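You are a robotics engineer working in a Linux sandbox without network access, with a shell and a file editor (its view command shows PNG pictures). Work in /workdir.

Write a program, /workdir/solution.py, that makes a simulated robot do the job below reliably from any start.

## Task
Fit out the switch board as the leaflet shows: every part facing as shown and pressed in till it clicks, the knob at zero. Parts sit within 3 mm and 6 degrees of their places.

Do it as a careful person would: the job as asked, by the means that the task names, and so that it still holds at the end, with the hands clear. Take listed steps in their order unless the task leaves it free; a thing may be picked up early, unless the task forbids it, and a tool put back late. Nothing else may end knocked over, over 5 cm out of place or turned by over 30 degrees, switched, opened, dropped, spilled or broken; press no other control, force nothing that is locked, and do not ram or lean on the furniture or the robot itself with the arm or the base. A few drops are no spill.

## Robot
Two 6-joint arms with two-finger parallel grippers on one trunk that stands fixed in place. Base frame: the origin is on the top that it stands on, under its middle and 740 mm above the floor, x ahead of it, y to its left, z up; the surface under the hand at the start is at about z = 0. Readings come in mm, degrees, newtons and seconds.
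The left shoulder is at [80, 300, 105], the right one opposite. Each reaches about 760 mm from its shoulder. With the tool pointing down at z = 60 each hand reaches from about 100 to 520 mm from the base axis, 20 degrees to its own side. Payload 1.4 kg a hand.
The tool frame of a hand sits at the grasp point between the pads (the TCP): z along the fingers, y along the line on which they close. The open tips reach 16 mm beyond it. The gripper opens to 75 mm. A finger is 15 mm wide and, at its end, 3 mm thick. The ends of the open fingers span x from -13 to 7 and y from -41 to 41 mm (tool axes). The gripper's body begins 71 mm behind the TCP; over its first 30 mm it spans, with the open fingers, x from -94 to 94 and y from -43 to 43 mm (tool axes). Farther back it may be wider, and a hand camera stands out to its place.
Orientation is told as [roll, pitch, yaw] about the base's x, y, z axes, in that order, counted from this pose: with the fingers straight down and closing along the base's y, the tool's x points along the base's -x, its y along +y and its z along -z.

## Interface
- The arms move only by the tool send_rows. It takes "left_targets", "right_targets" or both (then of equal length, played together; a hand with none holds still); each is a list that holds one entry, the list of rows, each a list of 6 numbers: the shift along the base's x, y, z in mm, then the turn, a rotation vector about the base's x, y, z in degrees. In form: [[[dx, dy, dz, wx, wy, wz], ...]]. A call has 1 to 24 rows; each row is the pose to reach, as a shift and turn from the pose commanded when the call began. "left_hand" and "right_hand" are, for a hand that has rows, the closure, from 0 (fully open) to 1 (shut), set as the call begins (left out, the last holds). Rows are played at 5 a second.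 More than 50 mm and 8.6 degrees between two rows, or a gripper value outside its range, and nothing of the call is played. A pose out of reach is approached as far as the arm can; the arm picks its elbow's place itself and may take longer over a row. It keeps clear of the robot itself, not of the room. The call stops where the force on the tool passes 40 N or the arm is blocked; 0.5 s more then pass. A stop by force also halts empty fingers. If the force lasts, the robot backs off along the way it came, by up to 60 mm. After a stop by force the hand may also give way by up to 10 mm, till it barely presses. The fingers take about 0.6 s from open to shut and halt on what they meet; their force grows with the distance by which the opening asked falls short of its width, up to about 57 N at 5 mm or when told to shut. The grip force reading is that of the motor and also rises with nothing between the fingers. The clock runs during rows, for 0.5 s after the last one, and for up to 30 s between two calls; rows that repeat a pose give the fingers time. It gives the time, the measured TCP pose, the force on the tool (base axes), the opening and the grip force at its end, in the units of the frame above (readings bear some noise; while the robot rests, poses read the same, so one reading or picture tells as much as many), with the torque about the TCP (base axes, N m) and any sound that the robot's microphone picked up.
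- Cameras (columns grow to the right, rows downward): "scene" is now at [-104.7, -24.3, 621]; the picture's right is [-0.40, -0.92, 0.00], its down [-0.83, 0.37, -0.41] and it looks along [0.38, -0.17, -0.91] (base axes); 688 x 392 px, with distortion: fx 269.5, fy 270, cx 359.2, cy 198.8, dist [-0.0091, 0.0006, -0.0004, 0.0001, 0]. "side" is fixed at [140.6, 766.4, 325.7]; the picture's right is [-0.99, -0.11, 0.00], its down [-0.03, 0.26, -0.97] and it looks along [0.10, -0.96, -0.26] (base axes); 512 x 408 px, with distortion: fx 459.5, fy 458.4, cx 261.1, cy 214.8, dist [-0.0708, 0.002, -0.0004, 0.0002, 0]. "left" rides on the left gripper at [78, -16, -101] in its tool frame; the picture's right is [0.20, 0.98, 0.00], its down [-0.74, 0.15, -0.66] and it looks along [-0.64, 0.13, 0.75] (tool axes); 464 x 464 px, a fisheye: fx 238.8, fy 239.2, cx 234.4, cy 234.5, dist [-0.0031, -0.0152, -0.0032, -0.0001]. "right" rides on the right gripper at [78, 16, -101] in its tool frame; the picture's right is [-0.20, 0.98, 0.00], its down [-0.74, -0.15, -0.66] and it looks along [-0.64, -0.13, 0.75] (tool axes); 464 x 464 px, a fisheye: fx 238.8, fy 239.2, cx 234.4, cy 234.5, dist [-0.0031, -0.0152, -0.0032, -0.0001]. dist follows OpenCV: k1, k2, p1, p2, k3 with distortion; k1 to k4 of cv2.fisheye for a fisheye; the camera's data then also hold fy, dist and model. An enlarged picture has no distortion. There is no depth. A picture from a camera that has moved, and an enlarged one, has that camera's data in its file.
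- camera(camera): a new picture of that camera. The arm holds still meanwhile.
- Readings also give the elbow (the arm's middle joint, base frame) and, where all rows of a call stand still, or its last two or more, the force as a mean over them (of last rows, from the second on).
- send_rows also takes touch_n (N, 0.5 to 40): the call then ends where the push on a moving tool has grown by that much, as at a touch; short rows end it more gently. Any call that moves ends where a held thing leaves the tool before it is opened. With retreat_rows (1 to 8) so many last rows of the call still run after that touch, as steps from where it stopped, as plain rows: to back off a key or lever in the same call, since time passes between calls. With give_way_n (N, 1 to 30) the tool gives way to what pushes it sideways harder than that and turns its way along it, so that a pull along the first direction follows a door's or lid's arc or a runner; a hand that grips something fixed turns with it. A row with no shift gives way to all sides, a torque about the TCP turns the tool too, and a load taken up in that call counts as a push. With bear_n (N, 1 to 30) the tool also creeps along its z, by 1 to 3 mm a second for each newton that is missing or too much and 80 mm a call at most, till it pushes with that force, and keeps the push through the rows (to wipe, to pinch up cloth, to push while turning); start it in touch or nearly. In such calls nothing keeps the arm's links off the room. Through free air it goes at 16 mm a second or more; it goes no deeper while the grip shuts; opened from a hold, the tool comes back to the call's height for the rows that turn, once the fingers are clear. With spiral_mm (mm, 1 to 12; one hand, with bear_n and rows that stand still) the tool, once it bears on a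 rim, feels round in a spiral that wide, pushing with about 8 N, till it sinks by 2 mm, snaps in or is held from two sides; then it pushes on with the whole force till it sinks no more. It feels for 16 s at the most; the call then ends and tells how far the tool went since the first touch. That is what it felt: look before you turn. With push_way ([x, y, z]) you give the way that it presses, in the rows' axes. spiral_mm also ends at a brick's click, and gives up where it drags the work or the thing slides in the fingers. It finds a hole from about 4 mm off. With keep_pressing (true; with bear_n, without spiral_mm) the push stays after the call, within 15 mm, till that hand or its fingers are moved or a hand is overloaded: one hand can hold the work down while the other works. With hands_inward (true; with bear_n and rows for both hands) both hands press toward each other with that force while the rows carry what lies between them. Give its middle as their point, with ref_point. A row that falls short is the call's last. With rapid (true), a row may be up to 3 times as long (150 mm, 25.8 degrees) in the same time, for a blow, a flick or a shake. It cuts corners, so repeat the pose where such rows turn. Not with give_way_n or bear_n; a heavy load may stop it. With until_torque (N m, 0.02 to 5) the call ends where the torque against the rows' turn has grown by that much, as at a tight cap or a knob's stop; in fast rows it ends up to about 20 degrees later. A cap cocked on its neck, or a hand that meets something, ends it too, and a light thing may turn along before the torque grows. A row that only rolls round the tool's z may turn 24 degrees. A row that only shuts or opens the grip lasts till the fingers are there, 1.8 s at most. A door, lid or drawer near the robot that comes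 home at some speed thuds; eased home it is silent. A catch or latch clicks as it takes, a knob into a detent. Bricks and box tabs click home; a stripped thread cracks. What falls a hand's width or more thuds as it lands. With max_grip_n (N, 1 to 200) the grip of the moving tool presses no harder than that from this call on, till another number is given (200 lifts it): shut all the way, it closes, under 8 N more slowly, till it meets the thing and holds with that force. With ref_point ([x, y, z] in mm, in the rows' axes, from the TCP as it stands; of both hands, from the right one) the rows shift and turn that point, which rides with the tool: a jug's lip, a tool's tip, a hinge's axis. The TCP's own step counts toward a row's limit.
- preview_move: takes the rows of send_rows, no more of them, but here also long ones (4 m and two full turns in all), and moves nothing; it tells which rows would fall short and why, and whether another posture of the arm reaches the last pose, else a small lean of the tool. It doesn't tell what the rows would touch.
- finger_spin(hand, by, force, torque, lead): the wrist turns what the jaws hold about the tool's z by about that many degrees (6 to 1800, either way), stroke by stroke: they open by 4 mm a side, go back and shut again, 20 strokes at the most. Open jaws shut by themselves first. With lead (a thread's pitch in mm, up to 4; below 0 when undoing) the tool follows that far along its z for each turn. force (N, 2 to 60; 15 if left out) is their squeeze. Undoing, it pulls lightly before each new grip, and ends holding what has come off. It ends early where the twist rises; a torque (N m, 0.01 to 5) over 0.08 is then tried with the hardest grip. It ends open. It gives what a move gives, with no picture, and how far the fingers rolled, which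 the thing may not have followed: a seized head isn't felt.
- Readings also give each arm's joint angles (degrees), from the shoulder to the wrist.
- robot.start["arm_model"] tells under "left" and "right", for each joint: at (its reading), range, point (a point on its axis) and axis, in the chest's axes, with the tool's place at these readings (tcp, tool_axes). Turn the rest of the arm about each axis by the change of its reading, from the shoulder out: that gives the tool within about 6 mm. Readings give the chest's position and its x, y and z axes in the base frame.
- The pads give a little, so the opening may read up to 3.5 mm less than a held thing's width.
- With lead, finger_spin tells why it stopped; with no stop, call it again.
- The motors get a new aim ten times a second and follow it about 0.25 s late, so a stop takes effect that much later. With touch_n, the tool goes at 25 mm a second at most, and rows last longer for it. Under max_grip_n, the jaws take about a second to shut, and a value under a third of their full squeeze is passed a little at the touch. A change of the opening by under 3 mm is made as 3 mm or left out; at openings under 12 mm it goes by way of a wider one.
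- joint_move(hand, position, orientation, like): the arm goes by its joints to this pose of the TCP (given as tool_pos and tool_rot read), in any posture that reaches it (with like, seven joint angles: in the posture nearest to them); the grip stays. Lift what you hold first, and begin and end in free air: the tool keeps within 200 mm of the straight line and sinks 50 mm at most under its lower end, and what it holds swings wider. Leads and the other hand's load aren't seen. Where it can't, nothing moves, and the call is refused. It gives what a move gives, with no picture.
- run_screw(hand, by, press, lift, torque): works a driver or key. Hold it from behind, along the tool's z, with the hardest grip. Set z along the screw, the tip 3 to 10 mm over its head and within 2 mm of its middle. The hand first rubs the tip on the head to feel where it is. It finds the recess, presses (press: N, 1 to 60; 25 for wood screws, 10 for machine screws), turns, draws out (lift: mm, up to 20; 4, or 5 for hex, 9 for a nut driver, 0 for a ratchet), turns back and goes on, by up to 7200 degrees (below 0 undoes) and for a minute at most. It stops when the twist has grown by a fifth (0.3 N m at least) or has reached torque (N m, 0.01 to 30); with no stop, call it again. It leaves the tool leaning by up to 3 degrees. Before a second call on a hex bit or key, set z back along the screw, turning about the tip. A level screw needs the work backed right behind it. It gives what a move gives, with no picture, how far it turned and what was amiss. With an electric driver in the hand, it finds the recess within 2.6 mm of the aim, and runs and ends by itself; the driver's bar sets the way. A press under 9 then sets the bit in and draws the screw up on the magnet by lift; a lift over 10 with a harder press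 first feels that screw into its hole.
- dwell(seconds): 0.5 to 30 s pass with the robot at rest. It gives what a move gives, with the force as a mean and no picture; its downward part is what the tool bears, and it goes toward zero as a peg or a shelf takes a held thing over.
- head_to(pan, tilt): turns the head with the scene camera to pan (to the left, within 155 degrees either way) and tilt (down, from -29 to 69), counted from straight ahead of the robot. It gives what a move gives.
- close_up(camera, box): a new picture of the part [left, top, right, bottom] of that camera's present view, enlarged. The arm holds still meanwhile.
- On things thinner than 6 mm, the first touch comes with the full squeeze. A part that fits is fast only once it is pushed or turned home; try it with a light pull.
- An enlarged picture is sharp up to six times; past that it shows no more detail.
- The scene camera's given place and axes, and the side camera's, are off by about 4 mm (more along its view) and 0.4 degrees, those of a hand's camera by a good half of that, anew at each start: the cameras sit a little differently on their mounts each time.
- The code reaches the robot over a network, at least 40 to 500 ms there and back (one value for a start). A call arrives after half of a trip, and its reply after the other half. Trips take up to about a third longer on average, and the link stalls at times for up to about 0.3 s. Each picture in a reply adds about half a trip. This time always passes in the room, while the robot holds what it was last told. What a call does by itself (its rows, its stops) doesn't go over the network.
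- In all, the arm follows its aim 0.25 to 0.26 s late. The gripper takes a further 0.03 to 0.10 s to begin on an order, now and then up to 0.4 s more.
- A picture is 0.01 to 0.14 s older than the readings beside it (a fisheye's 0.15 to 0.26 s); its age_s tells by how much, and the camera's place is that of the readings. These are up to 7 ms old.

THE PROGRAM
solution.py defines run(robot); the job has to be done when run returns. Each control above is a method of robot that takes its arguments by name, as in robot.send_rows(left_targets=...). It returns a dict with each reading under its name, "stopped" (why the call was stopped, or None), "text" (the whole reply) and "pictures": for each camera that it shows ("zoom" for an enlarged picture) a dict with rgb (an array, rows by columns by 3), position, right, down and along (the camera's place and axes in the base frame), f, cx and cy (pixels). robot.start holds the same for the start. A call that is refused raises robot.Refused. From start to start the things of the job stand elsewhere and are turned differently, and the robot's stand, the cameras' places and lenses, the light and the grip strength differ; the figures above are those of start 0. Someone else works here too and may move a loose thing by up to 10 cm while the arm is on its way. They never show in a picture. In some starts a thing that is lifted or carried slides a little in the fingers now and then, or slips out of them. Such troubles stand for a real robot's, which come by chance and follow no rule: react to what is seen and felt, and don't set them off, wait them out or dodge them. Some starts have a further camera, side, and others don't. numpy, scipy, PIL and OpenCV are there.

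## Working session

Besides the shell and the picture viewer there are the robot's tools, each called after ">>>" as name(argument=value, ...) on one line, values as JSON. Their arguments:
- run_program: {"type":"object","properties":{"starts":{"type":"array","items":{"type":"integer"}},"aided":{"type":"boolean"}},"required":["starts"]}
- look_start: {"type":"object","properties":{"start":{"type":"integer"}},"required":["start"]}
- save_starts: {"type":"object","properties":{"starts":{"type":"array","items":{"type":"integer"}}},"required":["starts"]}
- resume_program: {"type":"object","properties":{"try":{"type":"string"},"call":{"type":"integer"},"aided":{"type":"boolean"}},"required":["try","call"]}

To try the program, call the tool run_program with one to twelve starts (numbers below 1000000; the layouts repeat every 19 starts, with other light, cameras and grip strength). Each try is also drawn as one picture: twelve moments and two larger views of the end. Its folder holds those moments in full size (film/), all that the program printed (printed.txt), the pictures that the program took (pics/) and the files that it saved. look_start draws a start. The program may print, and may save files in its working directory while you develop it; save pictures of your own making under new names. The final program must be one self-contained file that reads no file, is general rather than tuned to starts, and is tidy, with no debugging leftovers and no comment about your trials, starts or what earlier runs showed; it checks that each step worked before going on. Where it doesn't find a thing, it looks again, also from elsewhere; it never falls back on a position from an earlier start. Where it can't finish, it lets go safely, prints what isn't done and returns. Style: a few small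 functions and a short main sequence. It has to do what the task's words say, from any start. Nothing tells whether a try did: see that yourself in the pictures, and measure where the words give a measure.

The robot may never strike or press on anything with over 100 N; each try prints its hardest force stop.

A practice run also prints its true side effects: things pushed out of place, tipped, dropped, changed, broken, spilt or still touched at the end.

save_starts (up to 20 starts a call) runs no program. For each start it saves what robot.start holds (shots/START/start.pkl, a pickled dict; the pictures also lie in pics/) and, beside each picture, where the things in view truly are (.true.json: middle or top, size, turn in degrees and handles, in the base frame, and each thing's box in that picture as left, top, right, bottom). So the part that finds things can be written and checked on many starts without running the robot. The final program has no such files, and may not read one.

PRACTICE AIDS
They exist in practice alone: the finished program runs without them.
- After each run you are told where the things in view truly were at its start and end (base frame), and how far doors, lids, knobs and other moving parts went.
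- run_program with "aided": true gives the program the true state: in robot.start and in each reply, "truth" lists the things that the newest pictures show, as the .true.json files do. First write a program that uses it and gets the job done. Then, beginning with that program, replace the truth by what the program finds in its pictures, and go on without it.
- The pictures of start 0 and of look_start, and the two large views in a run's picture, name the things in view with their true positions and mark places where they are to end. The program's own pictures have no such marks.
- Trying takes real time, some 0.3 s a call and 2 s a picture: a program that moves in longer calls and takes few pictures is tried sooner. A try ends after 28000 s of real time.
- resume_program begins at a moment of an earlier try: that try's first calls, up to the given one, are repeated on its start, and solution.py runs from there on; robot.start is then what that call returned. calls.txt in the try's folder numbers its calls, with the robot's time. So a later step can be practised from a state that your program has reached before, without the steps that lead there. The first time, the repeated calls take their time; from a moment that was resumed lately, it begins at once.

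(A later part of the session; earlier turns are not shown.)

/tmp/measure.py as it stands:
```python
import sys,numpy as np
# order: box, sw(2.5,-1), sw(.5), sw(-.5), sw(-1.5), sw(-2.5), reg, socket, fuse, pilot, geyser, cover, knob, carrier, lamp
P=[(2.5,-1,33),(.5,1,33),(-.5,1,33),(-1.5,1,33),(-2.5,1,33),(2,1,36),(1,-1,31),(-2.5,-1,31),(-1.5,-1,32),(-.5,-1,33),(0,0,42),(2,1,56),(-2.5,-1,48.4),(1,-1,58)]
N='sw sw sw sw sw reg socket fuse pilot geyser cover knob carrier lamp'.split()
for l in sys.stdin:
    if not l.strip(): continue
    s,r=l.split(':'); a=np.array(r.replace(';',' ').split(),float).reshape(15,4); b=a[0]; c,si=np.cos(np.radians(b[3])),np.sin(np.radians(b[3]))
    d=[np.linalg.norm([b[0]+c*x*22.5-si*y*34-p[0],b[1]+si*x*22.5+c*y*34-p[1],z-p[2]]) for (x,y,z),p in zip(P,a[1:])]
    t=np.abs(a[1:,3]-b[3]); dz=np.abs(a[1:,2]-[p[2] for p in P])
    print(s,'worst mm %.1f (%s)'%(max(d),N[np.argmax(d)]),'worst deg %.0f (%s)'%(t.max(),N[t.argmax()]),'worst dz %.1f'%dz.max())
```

>>> run_program(starts=[366,367,368,369,370,371,372,373,374,375])

```text
start 366: the program ran to its end; ended at 992 s after 703 calls; force stops 0; side effects: none; picture: runs/036_start366/film.png
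truly, at the start (base frame, mm): surface box middle [311.0, -135.0, 19.0], turned -91.0 degrees; switch module middle [390.0, 233.0, 23.0], turned -90.0 degrees; switch module middle [390.0, 189.0, 23.0], turned -90.0 degrees; switch module middle [390.0, 145.0, 23.0], turned -90.0 degrees; switch module middle [390.0, 101.0, 23.0], turned -90.0 degrees; switch module middle [390.0, 57.0, 23.0], turned -90.0 degrees; fan regulator module middle [310.0, 101.0, 26.0], turned -90.0 degrees; socket module middle [310.0, 225.0, 21.0], turned -90.0 degrees; fuse module middle [230.0, 191.0, 21.0], turned -90.0 degrees; pilot lamp module middle [230.0, 235.0, 22.0], turned -90.0 degrees; geyser switch module middle [310.0, 163.0, 23.0], turned -90.0 degrees; cover plate middle [278.0, -397.0, 28.0], turned -100.0 degrees; regulator knob middle [395.0, -418.0, 13.0], turned -100.0 degrees; fuse carrier middle [230.0, 145.0, 21.0], turned -90.0 degrees; night lamp middle [230.0, 75.0, 32.0], turned -90.0 degrees; cover plate tray middle [298.0, -401.0, 12.0], turned -100.0 degrees
truly, at the end (base frame, mm): surface box middle [312.0, -134.0, 19.0], turned -91.0 degrees; switch module middle [277.0, -190.0, 33.0], turned -91.0 degrees; switch module middle [345.0, -146.0, 33.0], turned -91.0 degrees; switch module middle [346.0, -124.0, 33.0], turned -91.0 degrees; switch module middle [346.0, -101.0, 33.0], turned -91.0 degrees; switch module middle [347.0, -79.0, 33.0], turned -91.0 degrees; fan regulator module middle [345.0, -180.0, 36.0], turned -91.0 degrees; socket module middle [277.0, -156.0, 31.0], turned -91.0 degrees; fuse module middle [279.0, -77.0, 31.0], turned -90.0 degrees; pilot lamp module middle [278.0, -100.0, 32.0], turned -91.0 degrees; geyser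 switch module middle [278.0, -122.0, 33.0], turned -91.0 degrees; cover plate middle [312.0, -134.0, 42.0], turned -91.0 degrees; regulator knob middle [345.0, -180.0, 56.0], turned -91.0 degrees; fuse carrier middle [279.0, -77.0, 48.0], turned -90.0 degrees; night lamp middle [277.0, -156.0, 58.0], turned -92.0 degrees; cover plate tray middle [298.0, -401.0, 12.0], turned -100.0 degrees
All parts have clicked home.

start 367: the program ran to its end; ended at 1362 s after 740 calls; force stops 0; side effects: none; picture: runs/036_start367/film.png
truly, at the start (base frame, mm): surface box middle [374.0, -118.0, 19.0], turned -89.0 degrees; switch module middle [445.0, 235.0, 23.0], turned -90.0 degrees; switch module middle [445.0, 191.0, 23.0], turned -90.0 degrees; switch module middle [445.0, 147.0, 23.0], turned -90.0 degrees; switch module middle [445.0, 103.0, 23.0], turned -90.0 degrees; switch module middle [445.0, 59.0, 23.0], turned -90.0 degrees; fan regulator module middle [365.0, 103.0, 26.0], turned -90.0 degrees; socket module middle [365.0, 227.0, 21.0], turned -90.0 degrees; fuse module middle [285.0, 193.0, 21.0], turned -90.0 degrees; pilot lamp module middle [285.0, 237.0, 22.0], turned -90.0 degrees; geyser switch module middle [365.0, 165.0, 23.0], turned -90.0 degrees; cover plate middle [325.0, -388.0, 28.0], turned -85.0 degrees; regulator knob middle [443.0, -378.0, 13.0], turned -85.0 degrees; fuse carrier middle [285.0, 147.0, 21.0], turned -90.0 degrees; night lamp middle [285.0, 77.0, 32.0], turned -90.0 degrees; cover plate tray middle [345.0, -386.0, 12.0], turned -85.0 degrees
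truly, at the end (base frame, mm): surface box middle [374.0, -117.0, 19.0], turned -88.0 degrees; switch module middle [342.0, -174.0, 33.0], turned -88.0 degrees; switch module middle [409.0, -127.0, 33.0], turned -88.0 degrees; switch module middle [408.0, -105.0, 33.0], turned -88.0 degrees; switch module middle [407.0, -82.0, 33.0], turned -88.0 degrees; switch module middle [406.0, -60.0, 33.0], turned -88.0 degrees; fan regulator module middle [410.0, -161.0, 36.0], turned -88.0 degrees; socket module middle [341.0, -141.0, 31.0], turned -88.0 degrees; fuse module middle [339.0, -62.0, 31.0], turned -88.0 degrees; pilot lamp module middle [339.0, -84.0, 32.0], turned -88.0 degrees; geyser switch module middle [340.0, -107.0, 33.0], turned -88.0 degrees; cover plate middle [374.0, -117.0, 42.0], turned -88.0 degrees; regulator knob middle [410.0, -161.0, 56.0], turned -88.0 degrees; fuse carrier middle [339.0, -62.0, 49.0], turned -89.0 degrees; night lamp middle [341.0, -141.0, 58.0], turned -89.0 degrees; cover plate tray middle [345.0, -386.0, 12.0], turned -85.0 degrees
All parts have clicked home.

start 368: the program ran to its end; ended at 907 s after 573 calls; force stops 0; side effects: none; picture: runs/036_start368/film.png
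truly, at the start (base frame, mm): surface box middle [340.0, -20.0, 19.0], turned -90.0 degrees; switch module middle [440.0, 333.0, 23.0], turned -90.0 degrees; switch module middle [440.0, 289.0, 23.0], turned -90.0 degrees; switch module middle [440.0, 245.0, 23.0], turned -90.0 degrees; switch module middle [440.0, 201.0, 23.0], turned -90.0 degrees; switch module middle [440.0, 157.0, 23.0], turned -90.0 degrees; fan regulator module middle [360.0, 201.0, 26.0], turned -90.0 degrees; socket module middle [360.0, 325.0, 21.0], turned -90.0 degrees; fuse module middle [280.0, 291.0, 21.0], turned -90.0 degrees; pilot lamp module middle [280.0, 335.0, 22.0], turned -90.0 degrees; geyser switch module middle [360.0, 263.0, 23.0], turned -90.0 degrees; cover plate middle [347.0, -334.0, 28.0], turned -91.0 degrees; regulator knob middle [465.0, -335.0, 13.0], turned -91.0 degrees; fuse carrier middle [280.0, 245.0, 21.0], turned -90.0 degrees; night lamp middle [280.0, 175.0, 32.0], turned -90.0 degrees; module tray middle [360.0, 245.0, 11.0], turned -90.0 degrees
truly, at the end (base frame, mm): surface box middle [341.0, -18.0, 19.0], turned -90.0 degrees; switch module middle [308.0, -74.0, 33.0], turned -90.0 degrees; switch module middle [375.0, -29.0, 33.0], turned -90.0 degrees; switch module middle [375.0, -6.0, 33.0], turned -90.0 degrees; switch module middle [375.0, 16.0, 33.0], turned -90.0 degrees; switch module middle [375.0, 39.0, 33.0], turned -90.0 degrees; fan regulator module middle [375.0, -63.0, 36.0], turned -89.0 degrees; socket module middle [307.0, -41.0, 31.0], turned -90.0 degrees; fuse module middle [307.0, 38.0, 31.0], turned -90.0 degrees; pilot lamp module middle [307.0, 16.0, 32.0], turned -90.0 degrees; geyser switch module middle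 [307.0, -7.0, 33.0], turned -90.0 degrees; cover plate middle [341.0, -18.0, 42.0], turned -90.0 degrees; regulator knob middle [375.0, -63.0, 56.0], turned -88.0 degrees; fuse carrier middle [307.0, 38.0, 48.0], turned -89.0 degrees; night lamp middle [307.0, -41.0, 58.0], turned -89.0 degrees; cover plate tray middle [367.0, -334.0, 12.0], turned -91.0 degrees
All parts have clicked home.

start 369: the program ran to its end; ended at 867 s after 580 calls; force stops 0; side effects: none; picture: runs/036_start369/film.png
truly, at the start (base frame, mm): surface box middle [396.0, 26.0, 19.0], turned -93.0 degrees; switch module middle [440.0, 383.0, 23.0], turned -90.0 degrees; switch module middle [440.0, 339.0, 23.0], turned -90.0 degrees; switch module middle [440.0, 295.0, 23.0], turned -90.0 degrees; switch module middle [440.0, 251.0, 23.0], turned -90.0 degrees; switch module middle [440.0, 207.0, 23.0], turned -90.0 degrees; fan regulator module middle [360.0, 251.0, 26.0], turned -90.0 degrees; socket module middle [360.0, 375.0, 21.0], turned -90.0 degrees; fuse module middle [280.0, 341.0, 21.0], turned -90.0 degrees; pilot lamp module middle [280.0, 385.0, 22.0], turned -90.0 degrees; geyser switch module middle [360.0, 313.0, 23.0], turned -90.0 degrees; cover plate middle [335.0, -249.0, 28.0], turned -106.0 degrees; regulator knob middle [449.0, -281.0, 13.0], turned -106.0 degrees; fuse carrier middle [280.0, 295.0, 21.0], turned -90.0 degrees; night lamp middle [280.0, 225.0, 32.0], turned -90.0 degrees; module tray middle [360.0, 295.0, 11.0], turned -90.0 degrees
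truly, at the end (base frame, mm): surface box middle [395.0, 25.0, 19.0], turned -94.0 degrees; switch module middle [358.0, -29.0, 33.0], turned -94.0 degrees; switch module middle [429.0, 12.0, 33.0], turned -94.0 degrees; switch module middle [430.0, 35.0, 33.0], turned -94.0 degrees; switch module middle [431.0, 57.0, 33.0], turned -94.0 degrees; switch module middle [433.0, 79.0, 33.0], turned -94.0 degrees; fan regulator module middle [427.0, -22.0, 36.0], turned -94.0 degrees; socket module middle [360.0, 5.0, 31.0], turned -94.0 degrees; fuse module middle [365.0, 84.0, 31.0], turned -93.0 degrees; pilot lamp module middle [364.0, 61.0, 32.0], turned -94.0 degrees; geyser switch module middle [362.0, 39.0, 33.0], turned -93.0 degrees; cover plate middle [395.0, 25.0, 42.0], turned -93.0 degrees; regulator knob middle [427.0, -22.0, 56.0], turned -93.0 degrees; fuse carrier middle [365.0, 84.0, 48.0], turned -90.0 degrees; night lamp middle [360.0, 5.0, 58.0], turned -93.0 degrees; module tray middle [360.0, 294.0, 11.0], turned -90.0 degrees
All parts have clicked home.

start 370: the program ran to its end; ended at 1452 s after 843 calls; force stops 0; side effects: none; picture: runs/036_start370/film.png
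truly, at the start (base frame, mm): surface box middle [340.0, 30.0, 19.0], turned -90.0 degrees; switch module middle [440.0, 383.0, 23.0], turned -90.0 degrees; switch module middle [440.0, 339.0, 23.0], turned -90.0 degrees; switch module middle [440.0, 295.0, 23.0], turned -90.0 degrees; switch module middle [440.0, 251.0, 23.0], turned -90.0 degrees; switch module middle [440.0, 207.0, 23.0], turned -90.0 degrees; fan regulator module middle [360.0, 251.0, 26.0], turned -90.0 degrees; socket module middle [360.0, 375.0, 21.0], turned -90.0 degrees; fuse module middle [280.0, 341.0, 21.0], turned -90.0 degrees; pilot lamp module middle [280.0, 385.0, 22.0], turned -90.0 degrees; geyser switch module middle [360.0, 313.0, 23.0], turned -90.0 degrees; cover plate middle [337.0, -252.0, 28.0], turned -99.0 degrees; regulator knob middle [454.0, -272.0, 13.0], turned -99.0 degrees; fuse carrier middle [280.0, 295.0, 21.0], turned -90.0 degrees; night lamp middle [280.0, 225.0, 32.0], turned -90.0 degrees; module tray middle [360.0, 295.0, 11.0], turned -90.0 degrees
truly, at the end (base frame, mm): surface box middle [339.0, 32.0, 19.0], turned -90.0 degrees; switch module middle [305.0, -25.0, 33.0], turned -90.0 degrees; switch module middle [373.0, 20.0, 33.0], turned -90.0 degrees; switch module middle [373.0, 43.0, 33.0], turned -90.0 degrees; switch module middle [373.0, 65.0, 33.0], turned -90.0 degrees; switch module middle [373.0, 88.0, 33.0], turned -90.0 degrees; fan regulator module middle [373.0, -13.0, 36.0], turned -90.0 degrees; socket module middle [305.0, 9.0, 31.0], turned -90.0 degrees; fuse module middle [305.0, 88.0, 31.0], turned -90.0 degrees; pilot lamp module middle [305.0, 65.0, 32.0], turned -90.0 degrees; geyser switch module middle [305.0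, 43.0, 33.0], turned -90.0 degrees; cover plate middle [339.0, 32.0, 42.0], turned -90.0 degrees; regulator knob middle [373.0, -13.0, 56.0], turned -89.0 degrees; fuse carrier middle [305.0, 88.0, 48.0], turned -90.0 degrees; night lamp middle [305.0, 9.0, 58.0], turned -90.0 degrees; module tray middle [360.0, 295.0, 11.0], turned -90.0 degrees
the switch doesn't go in
All parts have clicked home.

start 371: the program ran to its end; ended at 1331 s after 712 calls; force stops 0; side effects: none; picture: runs/036_start371/film.png
truly, at the start (base frame, mm): surface box middle [319.0, -191.0, 19.0], turned -92.0 degrees; switch module middle [390.0, 183.0, 23.0], turned -90.0 degrees; switch module middle [390.0, 139.0, 23.0], turned -90.0 degrees; switch module middle [390.0, 95.0, 23.0], turned -90.0 degrees; switch module middle [390.0, 51.0, 23.0], turned -90.0 degrees; switch module middle [390.0, 7.0, 23.0], turned -90.0 degrees; fan regulator module middle [310.0, 51.0, 26.0], turned -90.0 degrees; socket module middle [310.0, 175.0, 21.0], turned -90.0 degrees; fuse module middle [230.0, 141.0, 21.0], turned -90.0 degrees; pilot lamp module middle [230.0, 185.0, 22.0], turned -90.0 degrees; geyser switch module middle [310.0, 113.0, 23.0], turned -90.0 degrees; cover plate middle [288.0, -486.0, 28.0], turned -84.0 degrees; regulator knob middle [406.0, -472.0, 13.0], turned -84.0 degrees; fuse carrier middle [230.0, 95.0, 21.0], turned -90.0 degrees; night lamp middle [230.0, 25.0, 32.0], turned -90.0 degrees; switch board leaflet middle [581.0, -178.0, 133.0], turned -88.0 degrees
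truly, at the end (base frame, mm): surface box middle [318.0, -190.0, 19.0], turned -92.0 degrees; switch module middle [282.0, -245.0, 33.0], turned -92.0 degrees; switch module middle [352.0, -203.0, 33.0], turned -92.0 degrees; switch module middle [353.0, -181.0, 33.0], turned -92.0 degrees; switch module middle [354.0, -158.0, 33.0], turned -92.0 degrees; switch module middle [355.0, -136.0, 33.0], turned -92.0 degrees; fan regulator module middle [351.0, -237.0, 36.0], turned -92.0 degrees; socket module middle [284.0, -211.0, 31.0], turned -92.0 degrees; fuse module middle [287.0, -133.0, 31.0], turned -92.0 degrees; pilot lamp module middle [286.0, -155.0, 32.0], turned -92.0 degrees; geyser switch module middle [285.0, -178.0, 33.0], turned -92.0 degrees; cover plate middle [318.0, -190.0, 42.0], turned -92.0 degrees; regulator knob middle [351.0, -237.0, 56.0], turned -93.0 degrees; fuse carrier middle [287.0, -133.0, 48.0], turned -90.0 degrees; night lamp middle [284.0, -211.0, 58.0], turned -92.0 degrees; cover plate tray middle [308.0, -483.0, 12.0], turned -84.0 degrees
All parts have clicked home.

start 372: the program ran to its end; ended at 869 s after 606 calls; force stops 0; side effects: none; picture: runs/036_start372/film.png
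truly, at the start (base frame, mm): surface box middle [333.0, -3.0, 19.0], turned -93.0 degrees; switch module middle [390.0, 333.0, 23.0], turned -90.0 degrees; switch module middle [390.0, 289.0, 23.0], turned -90.0 degrees; switch module middle [390.0, 245.0, 23.0], turned -90.0 degrees; switch module middle [390.0, 201.0, 23.0], turned -90.0 degrees; switch module middle [390.0, 157.0, 23.0], turned -90.0 degrees; fan regulator module middle [310.0, 201.0, 26.0], turned -90.0 degrees; socket module middle [310.0, 325.0, 21.0], turned -90.0 degrees; fuse module middle [230.0, 291.0, 21.0], turned -90.0 degrees; pilot lamp module middle [230.0, 335.0, 22.0], turned -90.0 degrees; geyser switch module middle [310.0, 263.0, 23.0], turned -90.0 degrees; cover plate middle [302.0, -291.0, 28.0], turned -89.0 degrees; regulator knob middle [420.0, -290.0, 13.0], turned -89.0 degrees; fuse carrier middle [230.0, 245.0, 21.0], turned -90.0 degrees; night lamp middle [230.0, 175.0, 32.0], turned -90.0 degrees; cover plate tray middle [322.0, -291.0, 12.0], turned -89.0 degrees
truly, at the end (base frame, mm): surface box middle [333.0, -2.0, 19.0], turned -93.0 degrees; switch module middle [296.0, -57.0, 33.0], turned -93.0 degrees; switch module middle [366.0, -15.0, 33.0], turned -93.0 degrees; switch module middle [367.0, 8.0, 33.0], turned -93.0 degrees; switch module middle [368.0, 30.0, 33.0], turned -93.0 degrees; switch module middle [369.0, 52.0, 33.0], turned -93.0 degrees; fan regulator module middle [365.0, -49.0, 36.0], turned -92.0 degrees; socket module middle [298.0, -23.0, 31.0], turned -93.0 degrees; fuse module middle [302.0, 56.0, 31.0], turned -93.0 degrees; pilot lamp module middle [300.0, 33.0, 32.0], turned -93.0 degrees; geyser switch module middle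 [299.0, 11.0, 33.0], turned -93.0 degrees; cover plate middle [333.0, -2.0, 42.0], turned -93.0 degrees; regulator knob middle [365.0, -49.0, 56.0], turned -93.0 degrees; fuse carrier middle [302.0, 56.0, 48.0], turned -93.0 degrees; night lamp middle [298.0, -23.0, 58.0], turned -92.0 degrees; cover plate tray middle [322.0, -291.0, 12.0], turned -89.0 degrees
All parts have clicked home.

start 373: the program ran to its end; ended at 1053 s after 654 calls; force stops 0; side effects: none; picture: runs/036_start373/film.png
truly, at the start (base frame, mm): surface box middle [369.0, -48.0, 19.0], turned -103.0 degrees; switch module middle [449.0, 334.0, 23.0], turned -91.0 degrees; switch module middle [448.0, 290.0, 23.0], turned -91.0 degrees; switch module middle [448.0, 246.0, 23.0], turned -91.0 degrees; switch module middle [447.0, 202.0, 23.0], turned -91.0 degrees; switch module middle [447.0, 158.0, 23.0], turned -91.0 degrees; fan regulator module middle [367.0, 203.0, 26.0], turned -91.0 degrees; socket module middle [369.0, 327.0, 21.0], turned -91.0 degrees; fuse module middle [288.0, 294.0, 21.0], turned -91.0 degrees; pilot lamp module middle [289.0, 338.0, 22.0], turned -91.0 degrees; geyser switch module middle [368.0, 265.0, 23.0], turned -91.0 degrees; cover plate middle [320.0, -321.0, 28.0], turned -96.0 degrees; regulator knob middle [438.0, -333.0, 13.0], turned -96.0 degrees; fuse carrier middle [288.0, 248.0, 21.0], turned -91.0 degrees; night lamp middle [287.0, 178.0, 32.0], turned -91.0 degrees; module tray middle [368.0, 247.0, 11.0], turned -91.0 degrees
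truly, at the end (base frame, mm): surface box middle [368.0, -48.0, 19.0], turned -103.0 degrees; switch module middle [322.0, -95.0, 33.0], turned -103.0 degrees; switch module middle [399.0, -67.0, 33.0], turned -103.0 degrees; switch module middle [404.0, -45.0, 33.0], turned -103.0 degrees; switch module middle [409.0, -23.0, 33.0], turned -103.0 degrees; switch module middle [414.0, -1.0, 33.0], turned -103.0 degrees; fan regulator module middle [391.0, -100.0, 36.0], turned -104.0 degrees; socket module middle [330.0, -62.0, 31.0], turned -103.0 degrees; fuse module middle [348.0, 14.0, 31.0], turned -103.0 degrees; pilot lamp module middle [343.0, -8.0, 32.0], turned -103.0 degrees; geyser switch module middle [338.0, -30.0, 33.0], turned -103.0 degrees; cover plate middle [368.0, -48.0, 42.0], turned -103.0 degrees; regulator knob middle [391.0, -100.0, 56.0], turned -103.0 degrees; fuse carrier middle [348.0, 14.0, 48.0], turned -104.0 degrees; night lamp middle [330.0, -62.0, 58.0], turned -103.0 degrees; cover plate tray middle [340.0, -323.0, 12.0], turned -96.0 degrees
All parts have clicked home.

start 374: the program ran to its end; ended at 1370 s after 753 calls; force stops 0; side effects: none; picture: runs/036_start374/film.png
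truly, at the start (base frame, mm): surface box middle [340.0, -120.0, 19.0], turned -90.0 degrees; switch module middle [440.0, 233.0, 23.0], turned -90.0 degrees; switch module middle [440.0, 189.0, 23.0], turned -90.0 degrees; switch module middle [440.0, 145.0, 23.0], turned -90.0 degrees; switch module middle [440.0, 101.0, 23.0], turned -90.0 degrees; switch module middle [440.0, 57.0, 23.0], turned -90.0 degrees; fan regulator module middle [360.0, 101.0, 26.0], turned -90.0 degrees; socket module middle [360.0, 225.0, 21.0], turned -90.0 degrees; fuse module middle [280.0, 191.0, 21.0], turned -90.0 degrees; pilot lamp module middle [280.0, 235.0, 22.0], turned -90.0 degrees; geyser switch module middle [360.0, 163.0, 23.0], turned -90.0 degrees; cover plate middle [347.0, -391.0, 28.0], turned -80.0 degrees; regulator knob middle [464.0, -371.0, 13.0], turned -80.0 degrees; fuse carrier middle [280.0, 145.0, 21.0], turned -90.0 degrees; night lamp middle [280.0, 75.0, 32.0], turned -90.0 degrees; cover plate tray middle [367.0, -388.0, 12.0], turned -80.0 degrees
truly, at the end (base frame, mm): surface box middle [340.0, -121.0, 19.0], turned -90.0 degrees; switch module middle [306.0, -177.0, 33.0], turned -90.0 degrees; switch module middle [374.0, -132.0, 33.0], turned -90.0 degrees; switch module middle [374.0, -109.0, 33.0], turned -90.0 degrees; switch module middle [374.0, -87.0, 33.0], turned -90.0 degrees; switch module middle [374.0, -64.0, 33.0], turned -90.0 degrees; fan regulator module middle [374.0, -166.0, 36.0], turned -90.0 degrees; socket module middle [306.0, -143.0, 31.0], turned -90.0 degrees; fuse module middle [306.0, -64.0, 31.0], turned -90.0 degrees; pilot lamp module middle [306.0, -87.0, 32.0], turned -90.0 degrees; geyser switch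 module middle [306.0, -109.0, 33.0], turned -90.0 degrees; cover plate middle [340.0, -121.0, 42.0], turned -90.0 degrees; regulator knob middle [374.0, -166.0, 56.0], turned -90.0 degrees; fuse carrier middle [306.0, -64.0, 48.0], turned -91.0 degrees; night lamp middle [306.0, -143.0, 58.0], turned -90.0 degrees; cover plate tray middle [367.0, -388.0, 12.0], turned -80.0 degrees
All parts have clicked home.

start 375: the program ran to its end; ended at 976 s after 633 calls; force stops 0; side effects: none; picture: runs/036_start375/film.png
truly, at the start (base frame, mm): surface box middle [358.0, -37.0, 19.0], turned -94.0 degrees; switch module middle [440.0, 333.0, 23.0], turned -90.0 degrees; switch module middle [440.0, 289.0, 23.0], turned -90.0 degrees; switch module middle [440.0, 245.0, 23.0], turned -90.0 degrees; switch module middle [440.0, 201.0, 23.0], turned -90.0 degrees; switch module middle [440.0, 157.0, 23.0], turned -90.0 degrees; fan regulator module middle [360.0, 201.0, 26.0], turned -90.0 degrees; socket module middle [360.0, 325.0, 21.0], turned -90.0 degrees; fuse module middle [280.0, 291.0, 21.0], turned -90.0 degrees; pilot lamp module middle [280.0, 335.0, 22.0], turned -90.0 degrees; geyser switch module middle [360.0, 263.0, 23.0], turned -90.0 degrees; cover plate middle [323.0, -318.0, 28.0], turned -78.0 degrees; regulator knob middle [439.0, -294.0, 13.0], turned -78.0 degrees; fuse carrier middle [280.0, 245.0, 21.0], turned -90.0 degrees; night lamp middle [280.0, 175.0, 32.0], turned -90.0 degrees; module tray middle [360.0, 245.0, 11.0], turned -90.0 degrees
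truly, at the end (base frame, mm): surface box middle [358.0, -37.0, 19.0], turned -94.0 degrees; switch module middle [319.0, -91.0, 33.0], turned -94.0 degrees; switch module middle [391.0, -51.0, 33.0], turned -94.0 degrees; switch module middle [392.0, -29.0, 33.0], turned -94.0 degrees; switch module middle [394.0, -6.0, 33.0], turned -94.0 degrees; switch module middle [396.0, 16.0, 33.0], turned -94.0 degrees; fan regulator module middle [388.0, -85.0, 36.0], turned -93.0 degrees; socket module middle [322.0, -57.0, 31.0], turned -94.0 degrees; fuse module middle [328.0, 21.0, 31.0], turned -95.0 degrees; pilot lamp module middle [326.0, -1.0, 32.0], turned -94.0 degrees; geyser switch module middle [324.0, -23.0, 33.0], turned -94.0 degrees; cover plate middle [358.0, -37.0, 42.0], turned -94.0 degrees; regulator knob middle [388.0, -85.0, 56.0], turned -95.0 degrees; fuse carrier middle [328.0, 21.0, 48.0], turned -94.0 degrees; night lamp middle [322.0, -57.0, 58.0], turned -94.0 degrees; cover plate tray middle [343.0, -314.0, 12.0], turned -78.0 degrees
All parts have clicked home.
```

```bash
cd /workdir && cmp solution.py runs/036_start375/solution.py && echo identical && python3 /tmp/measure.py <<'E'
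366: 312 -134 19 -91;277 -190 33 -91;345 -146 33 -91;346 -124 33 -91;346 -101 33 -91;347 -79 33 -91;345 -180 36 -91;277 -156 31 -91;279 -77 31 -90;278 -100 32 -91;278 -122 33 -91;312 -134 42 -91;345 -180 56 -91;279 -77 48 -90;277 -156 58 -92
367: 374 -117 19 -88;342 -174 33 -88;409 -127 33 -88;408 -105 33 -88;407 -82 33 -88;406 -60 33 -88;410 -161 36 -88;341 -141 31 -88;339 -62 31 -88;339 -84 32 -88;340 -107 33 -88;374 -117 42 -88;410 -161 56 -88;339 -62 49 -89;341 -141 58 -89
368: 341 -18 19 -90;308 -74 33 -90;375 -29 33 -90;375 -6 33 -90;375 16 33 -90;375 39 33 -90;375 -63 36 -89;307 -41 31 -90;307 38 31 -90;307 16 32 -90;307 -7 33 -90;341 -18 42 -90;375 -63 56 -88;307 38 48 -89;307 -41 58 -89
369: 395 25 19 -94;358 -29 33 -94;429 12 33 -94;430 35 33 -94;431 57 33 -94;433 79 33 -94;427 -22 36 -94;360 5 31 -94;365 84 31 -93;364 61 32 -94;362 39 33 -93;395 25 42 -93;427 -22 56 -93;365 84 48 -90;360 5 58 -93
370: 339 32 19 -90;305 -25 33 -90;373 20 33 -90;373 43 33 -90;373 65 33 -90;373 88 33 -90;373 -13 36 -90;305 9 31 -90;305 88 31 -90;305 65 32 -90;305 43 33 -90;339 32 42 -90;373 -13 56 -89;305 88 48 -90;305 9 58 -90
371: 318 -190 19 -92;282 -245 33 -92;352 -203 33 -92;353 -181 33 -92;354 -158 33 -92;355 -136 33 -92;351 -237 36 -92;284 -211 31 -92;287 -133 31 -92;286 -155 32 -92;285 -178 33 -92;318 -190 42 -92;351 -237 56 -93;287 -133 48 -90;284 -211 58 -92
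372: 333 -2 19 -93;296 -57 33 -93;366 -15 33 -93;367 8 33 -93;368 30 33 -93;369 52 33 -93;365 -49 36 -92;298 -23 31 -93;302 56 31 -93;300 33 32 -93;299 11 33 -93;333 -2 42 -93;365 -49 56 -93;302 56 48 -93;298 -23 58 -92
373: 368 -48 19 -103;322 -95 33 -103;399 -67 33 -103;404 -45 33 -103;409 -23 33 -103;414 -1 33 -103;391 -100 36 -104;330 -62 31 -103;348 14 31 -103;343 -8 32 -103;338 -30 33 -103;368 -48 42 -103;391 -100 56 -103;348 14 48 -104;330 -62 58 -103
374: 340 -121 19 -90;306 -177 33 -90;374 -132 33 -90;374 -109 33 -90;374 -87 33 -90;374 -64 33 -90;374 -166 36 -90;306 -143 31 -90;306 -64 31 -90;306 -87 32 -90;306 -109 33 -90;340 -121 42 -90;374 -166 56 -90;306 -64 48 -91;306 -143 58 -90
375: 358 -37 19 -94;319 -91 33 -94;391 -51 33 -94;392 -29 33 -94;394 -6 33 -94;396 16 33 -94;388 -85 36 -93;322 -57 31 -94;328 21 31 -95;326 -1 32 -94;324 -23 33 -94;358 -37 42 -94;388 -85 56 -95;328 21 48 -94;322 -57 58 -94
E
cat runs/03[346]_start*/printed.txt | sort | uniq -c | sort -rn; grep -l "isn't where" runs/03[346]_start*/printed.txt | wc -l
```

```text
identical
366 worst mm 0.8 (sw) worst deg 1 (fuse) worst dz 0.4
367 worst mm 1.1 (carrier) worst deg 1 (carrier) worst dz 0.6
368 worst mm 1.0 (sw) worst deg 2 (knob) worst dz 0.4
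369 worst mm 1.2 (reg) worst deg 4 (carrier) worst dz 0.4
370 worst mm 0.8 (sw) worst deg 1 (knob) worst dz 0.4
371 worst mm 1.5 (sw) worst deg 2 (carrier) worst dz 0.4
372 worst mm 1.0 (sw) worst deg 1 (reg) worst dz 0.4
373 worst mm 0.9 (geyser) worst deg 1 (reg) worst dz 0.4
374 worst mm 0.8 (carrier) worst deg 1 (carrier) worst dz 0.4
375 worst mm 1.2 (sw) worst deg 1 (reg) worst dz 0.4
     34 All parts have clicked home.
      5 the switch isn't where it was
      2 the cover lies on top of its place
      1 the switch has been turned and is looked at anew
      1 the switch doesn't go in
      1 the socket isn't where it was
      1 the regulator slipped out of the fingers
      1 the regulator isn't where it was
      1 the lamp slipped out of the fingers
      1 the geyser isn't where it was
      1 the fuse isn't where it was
9
```

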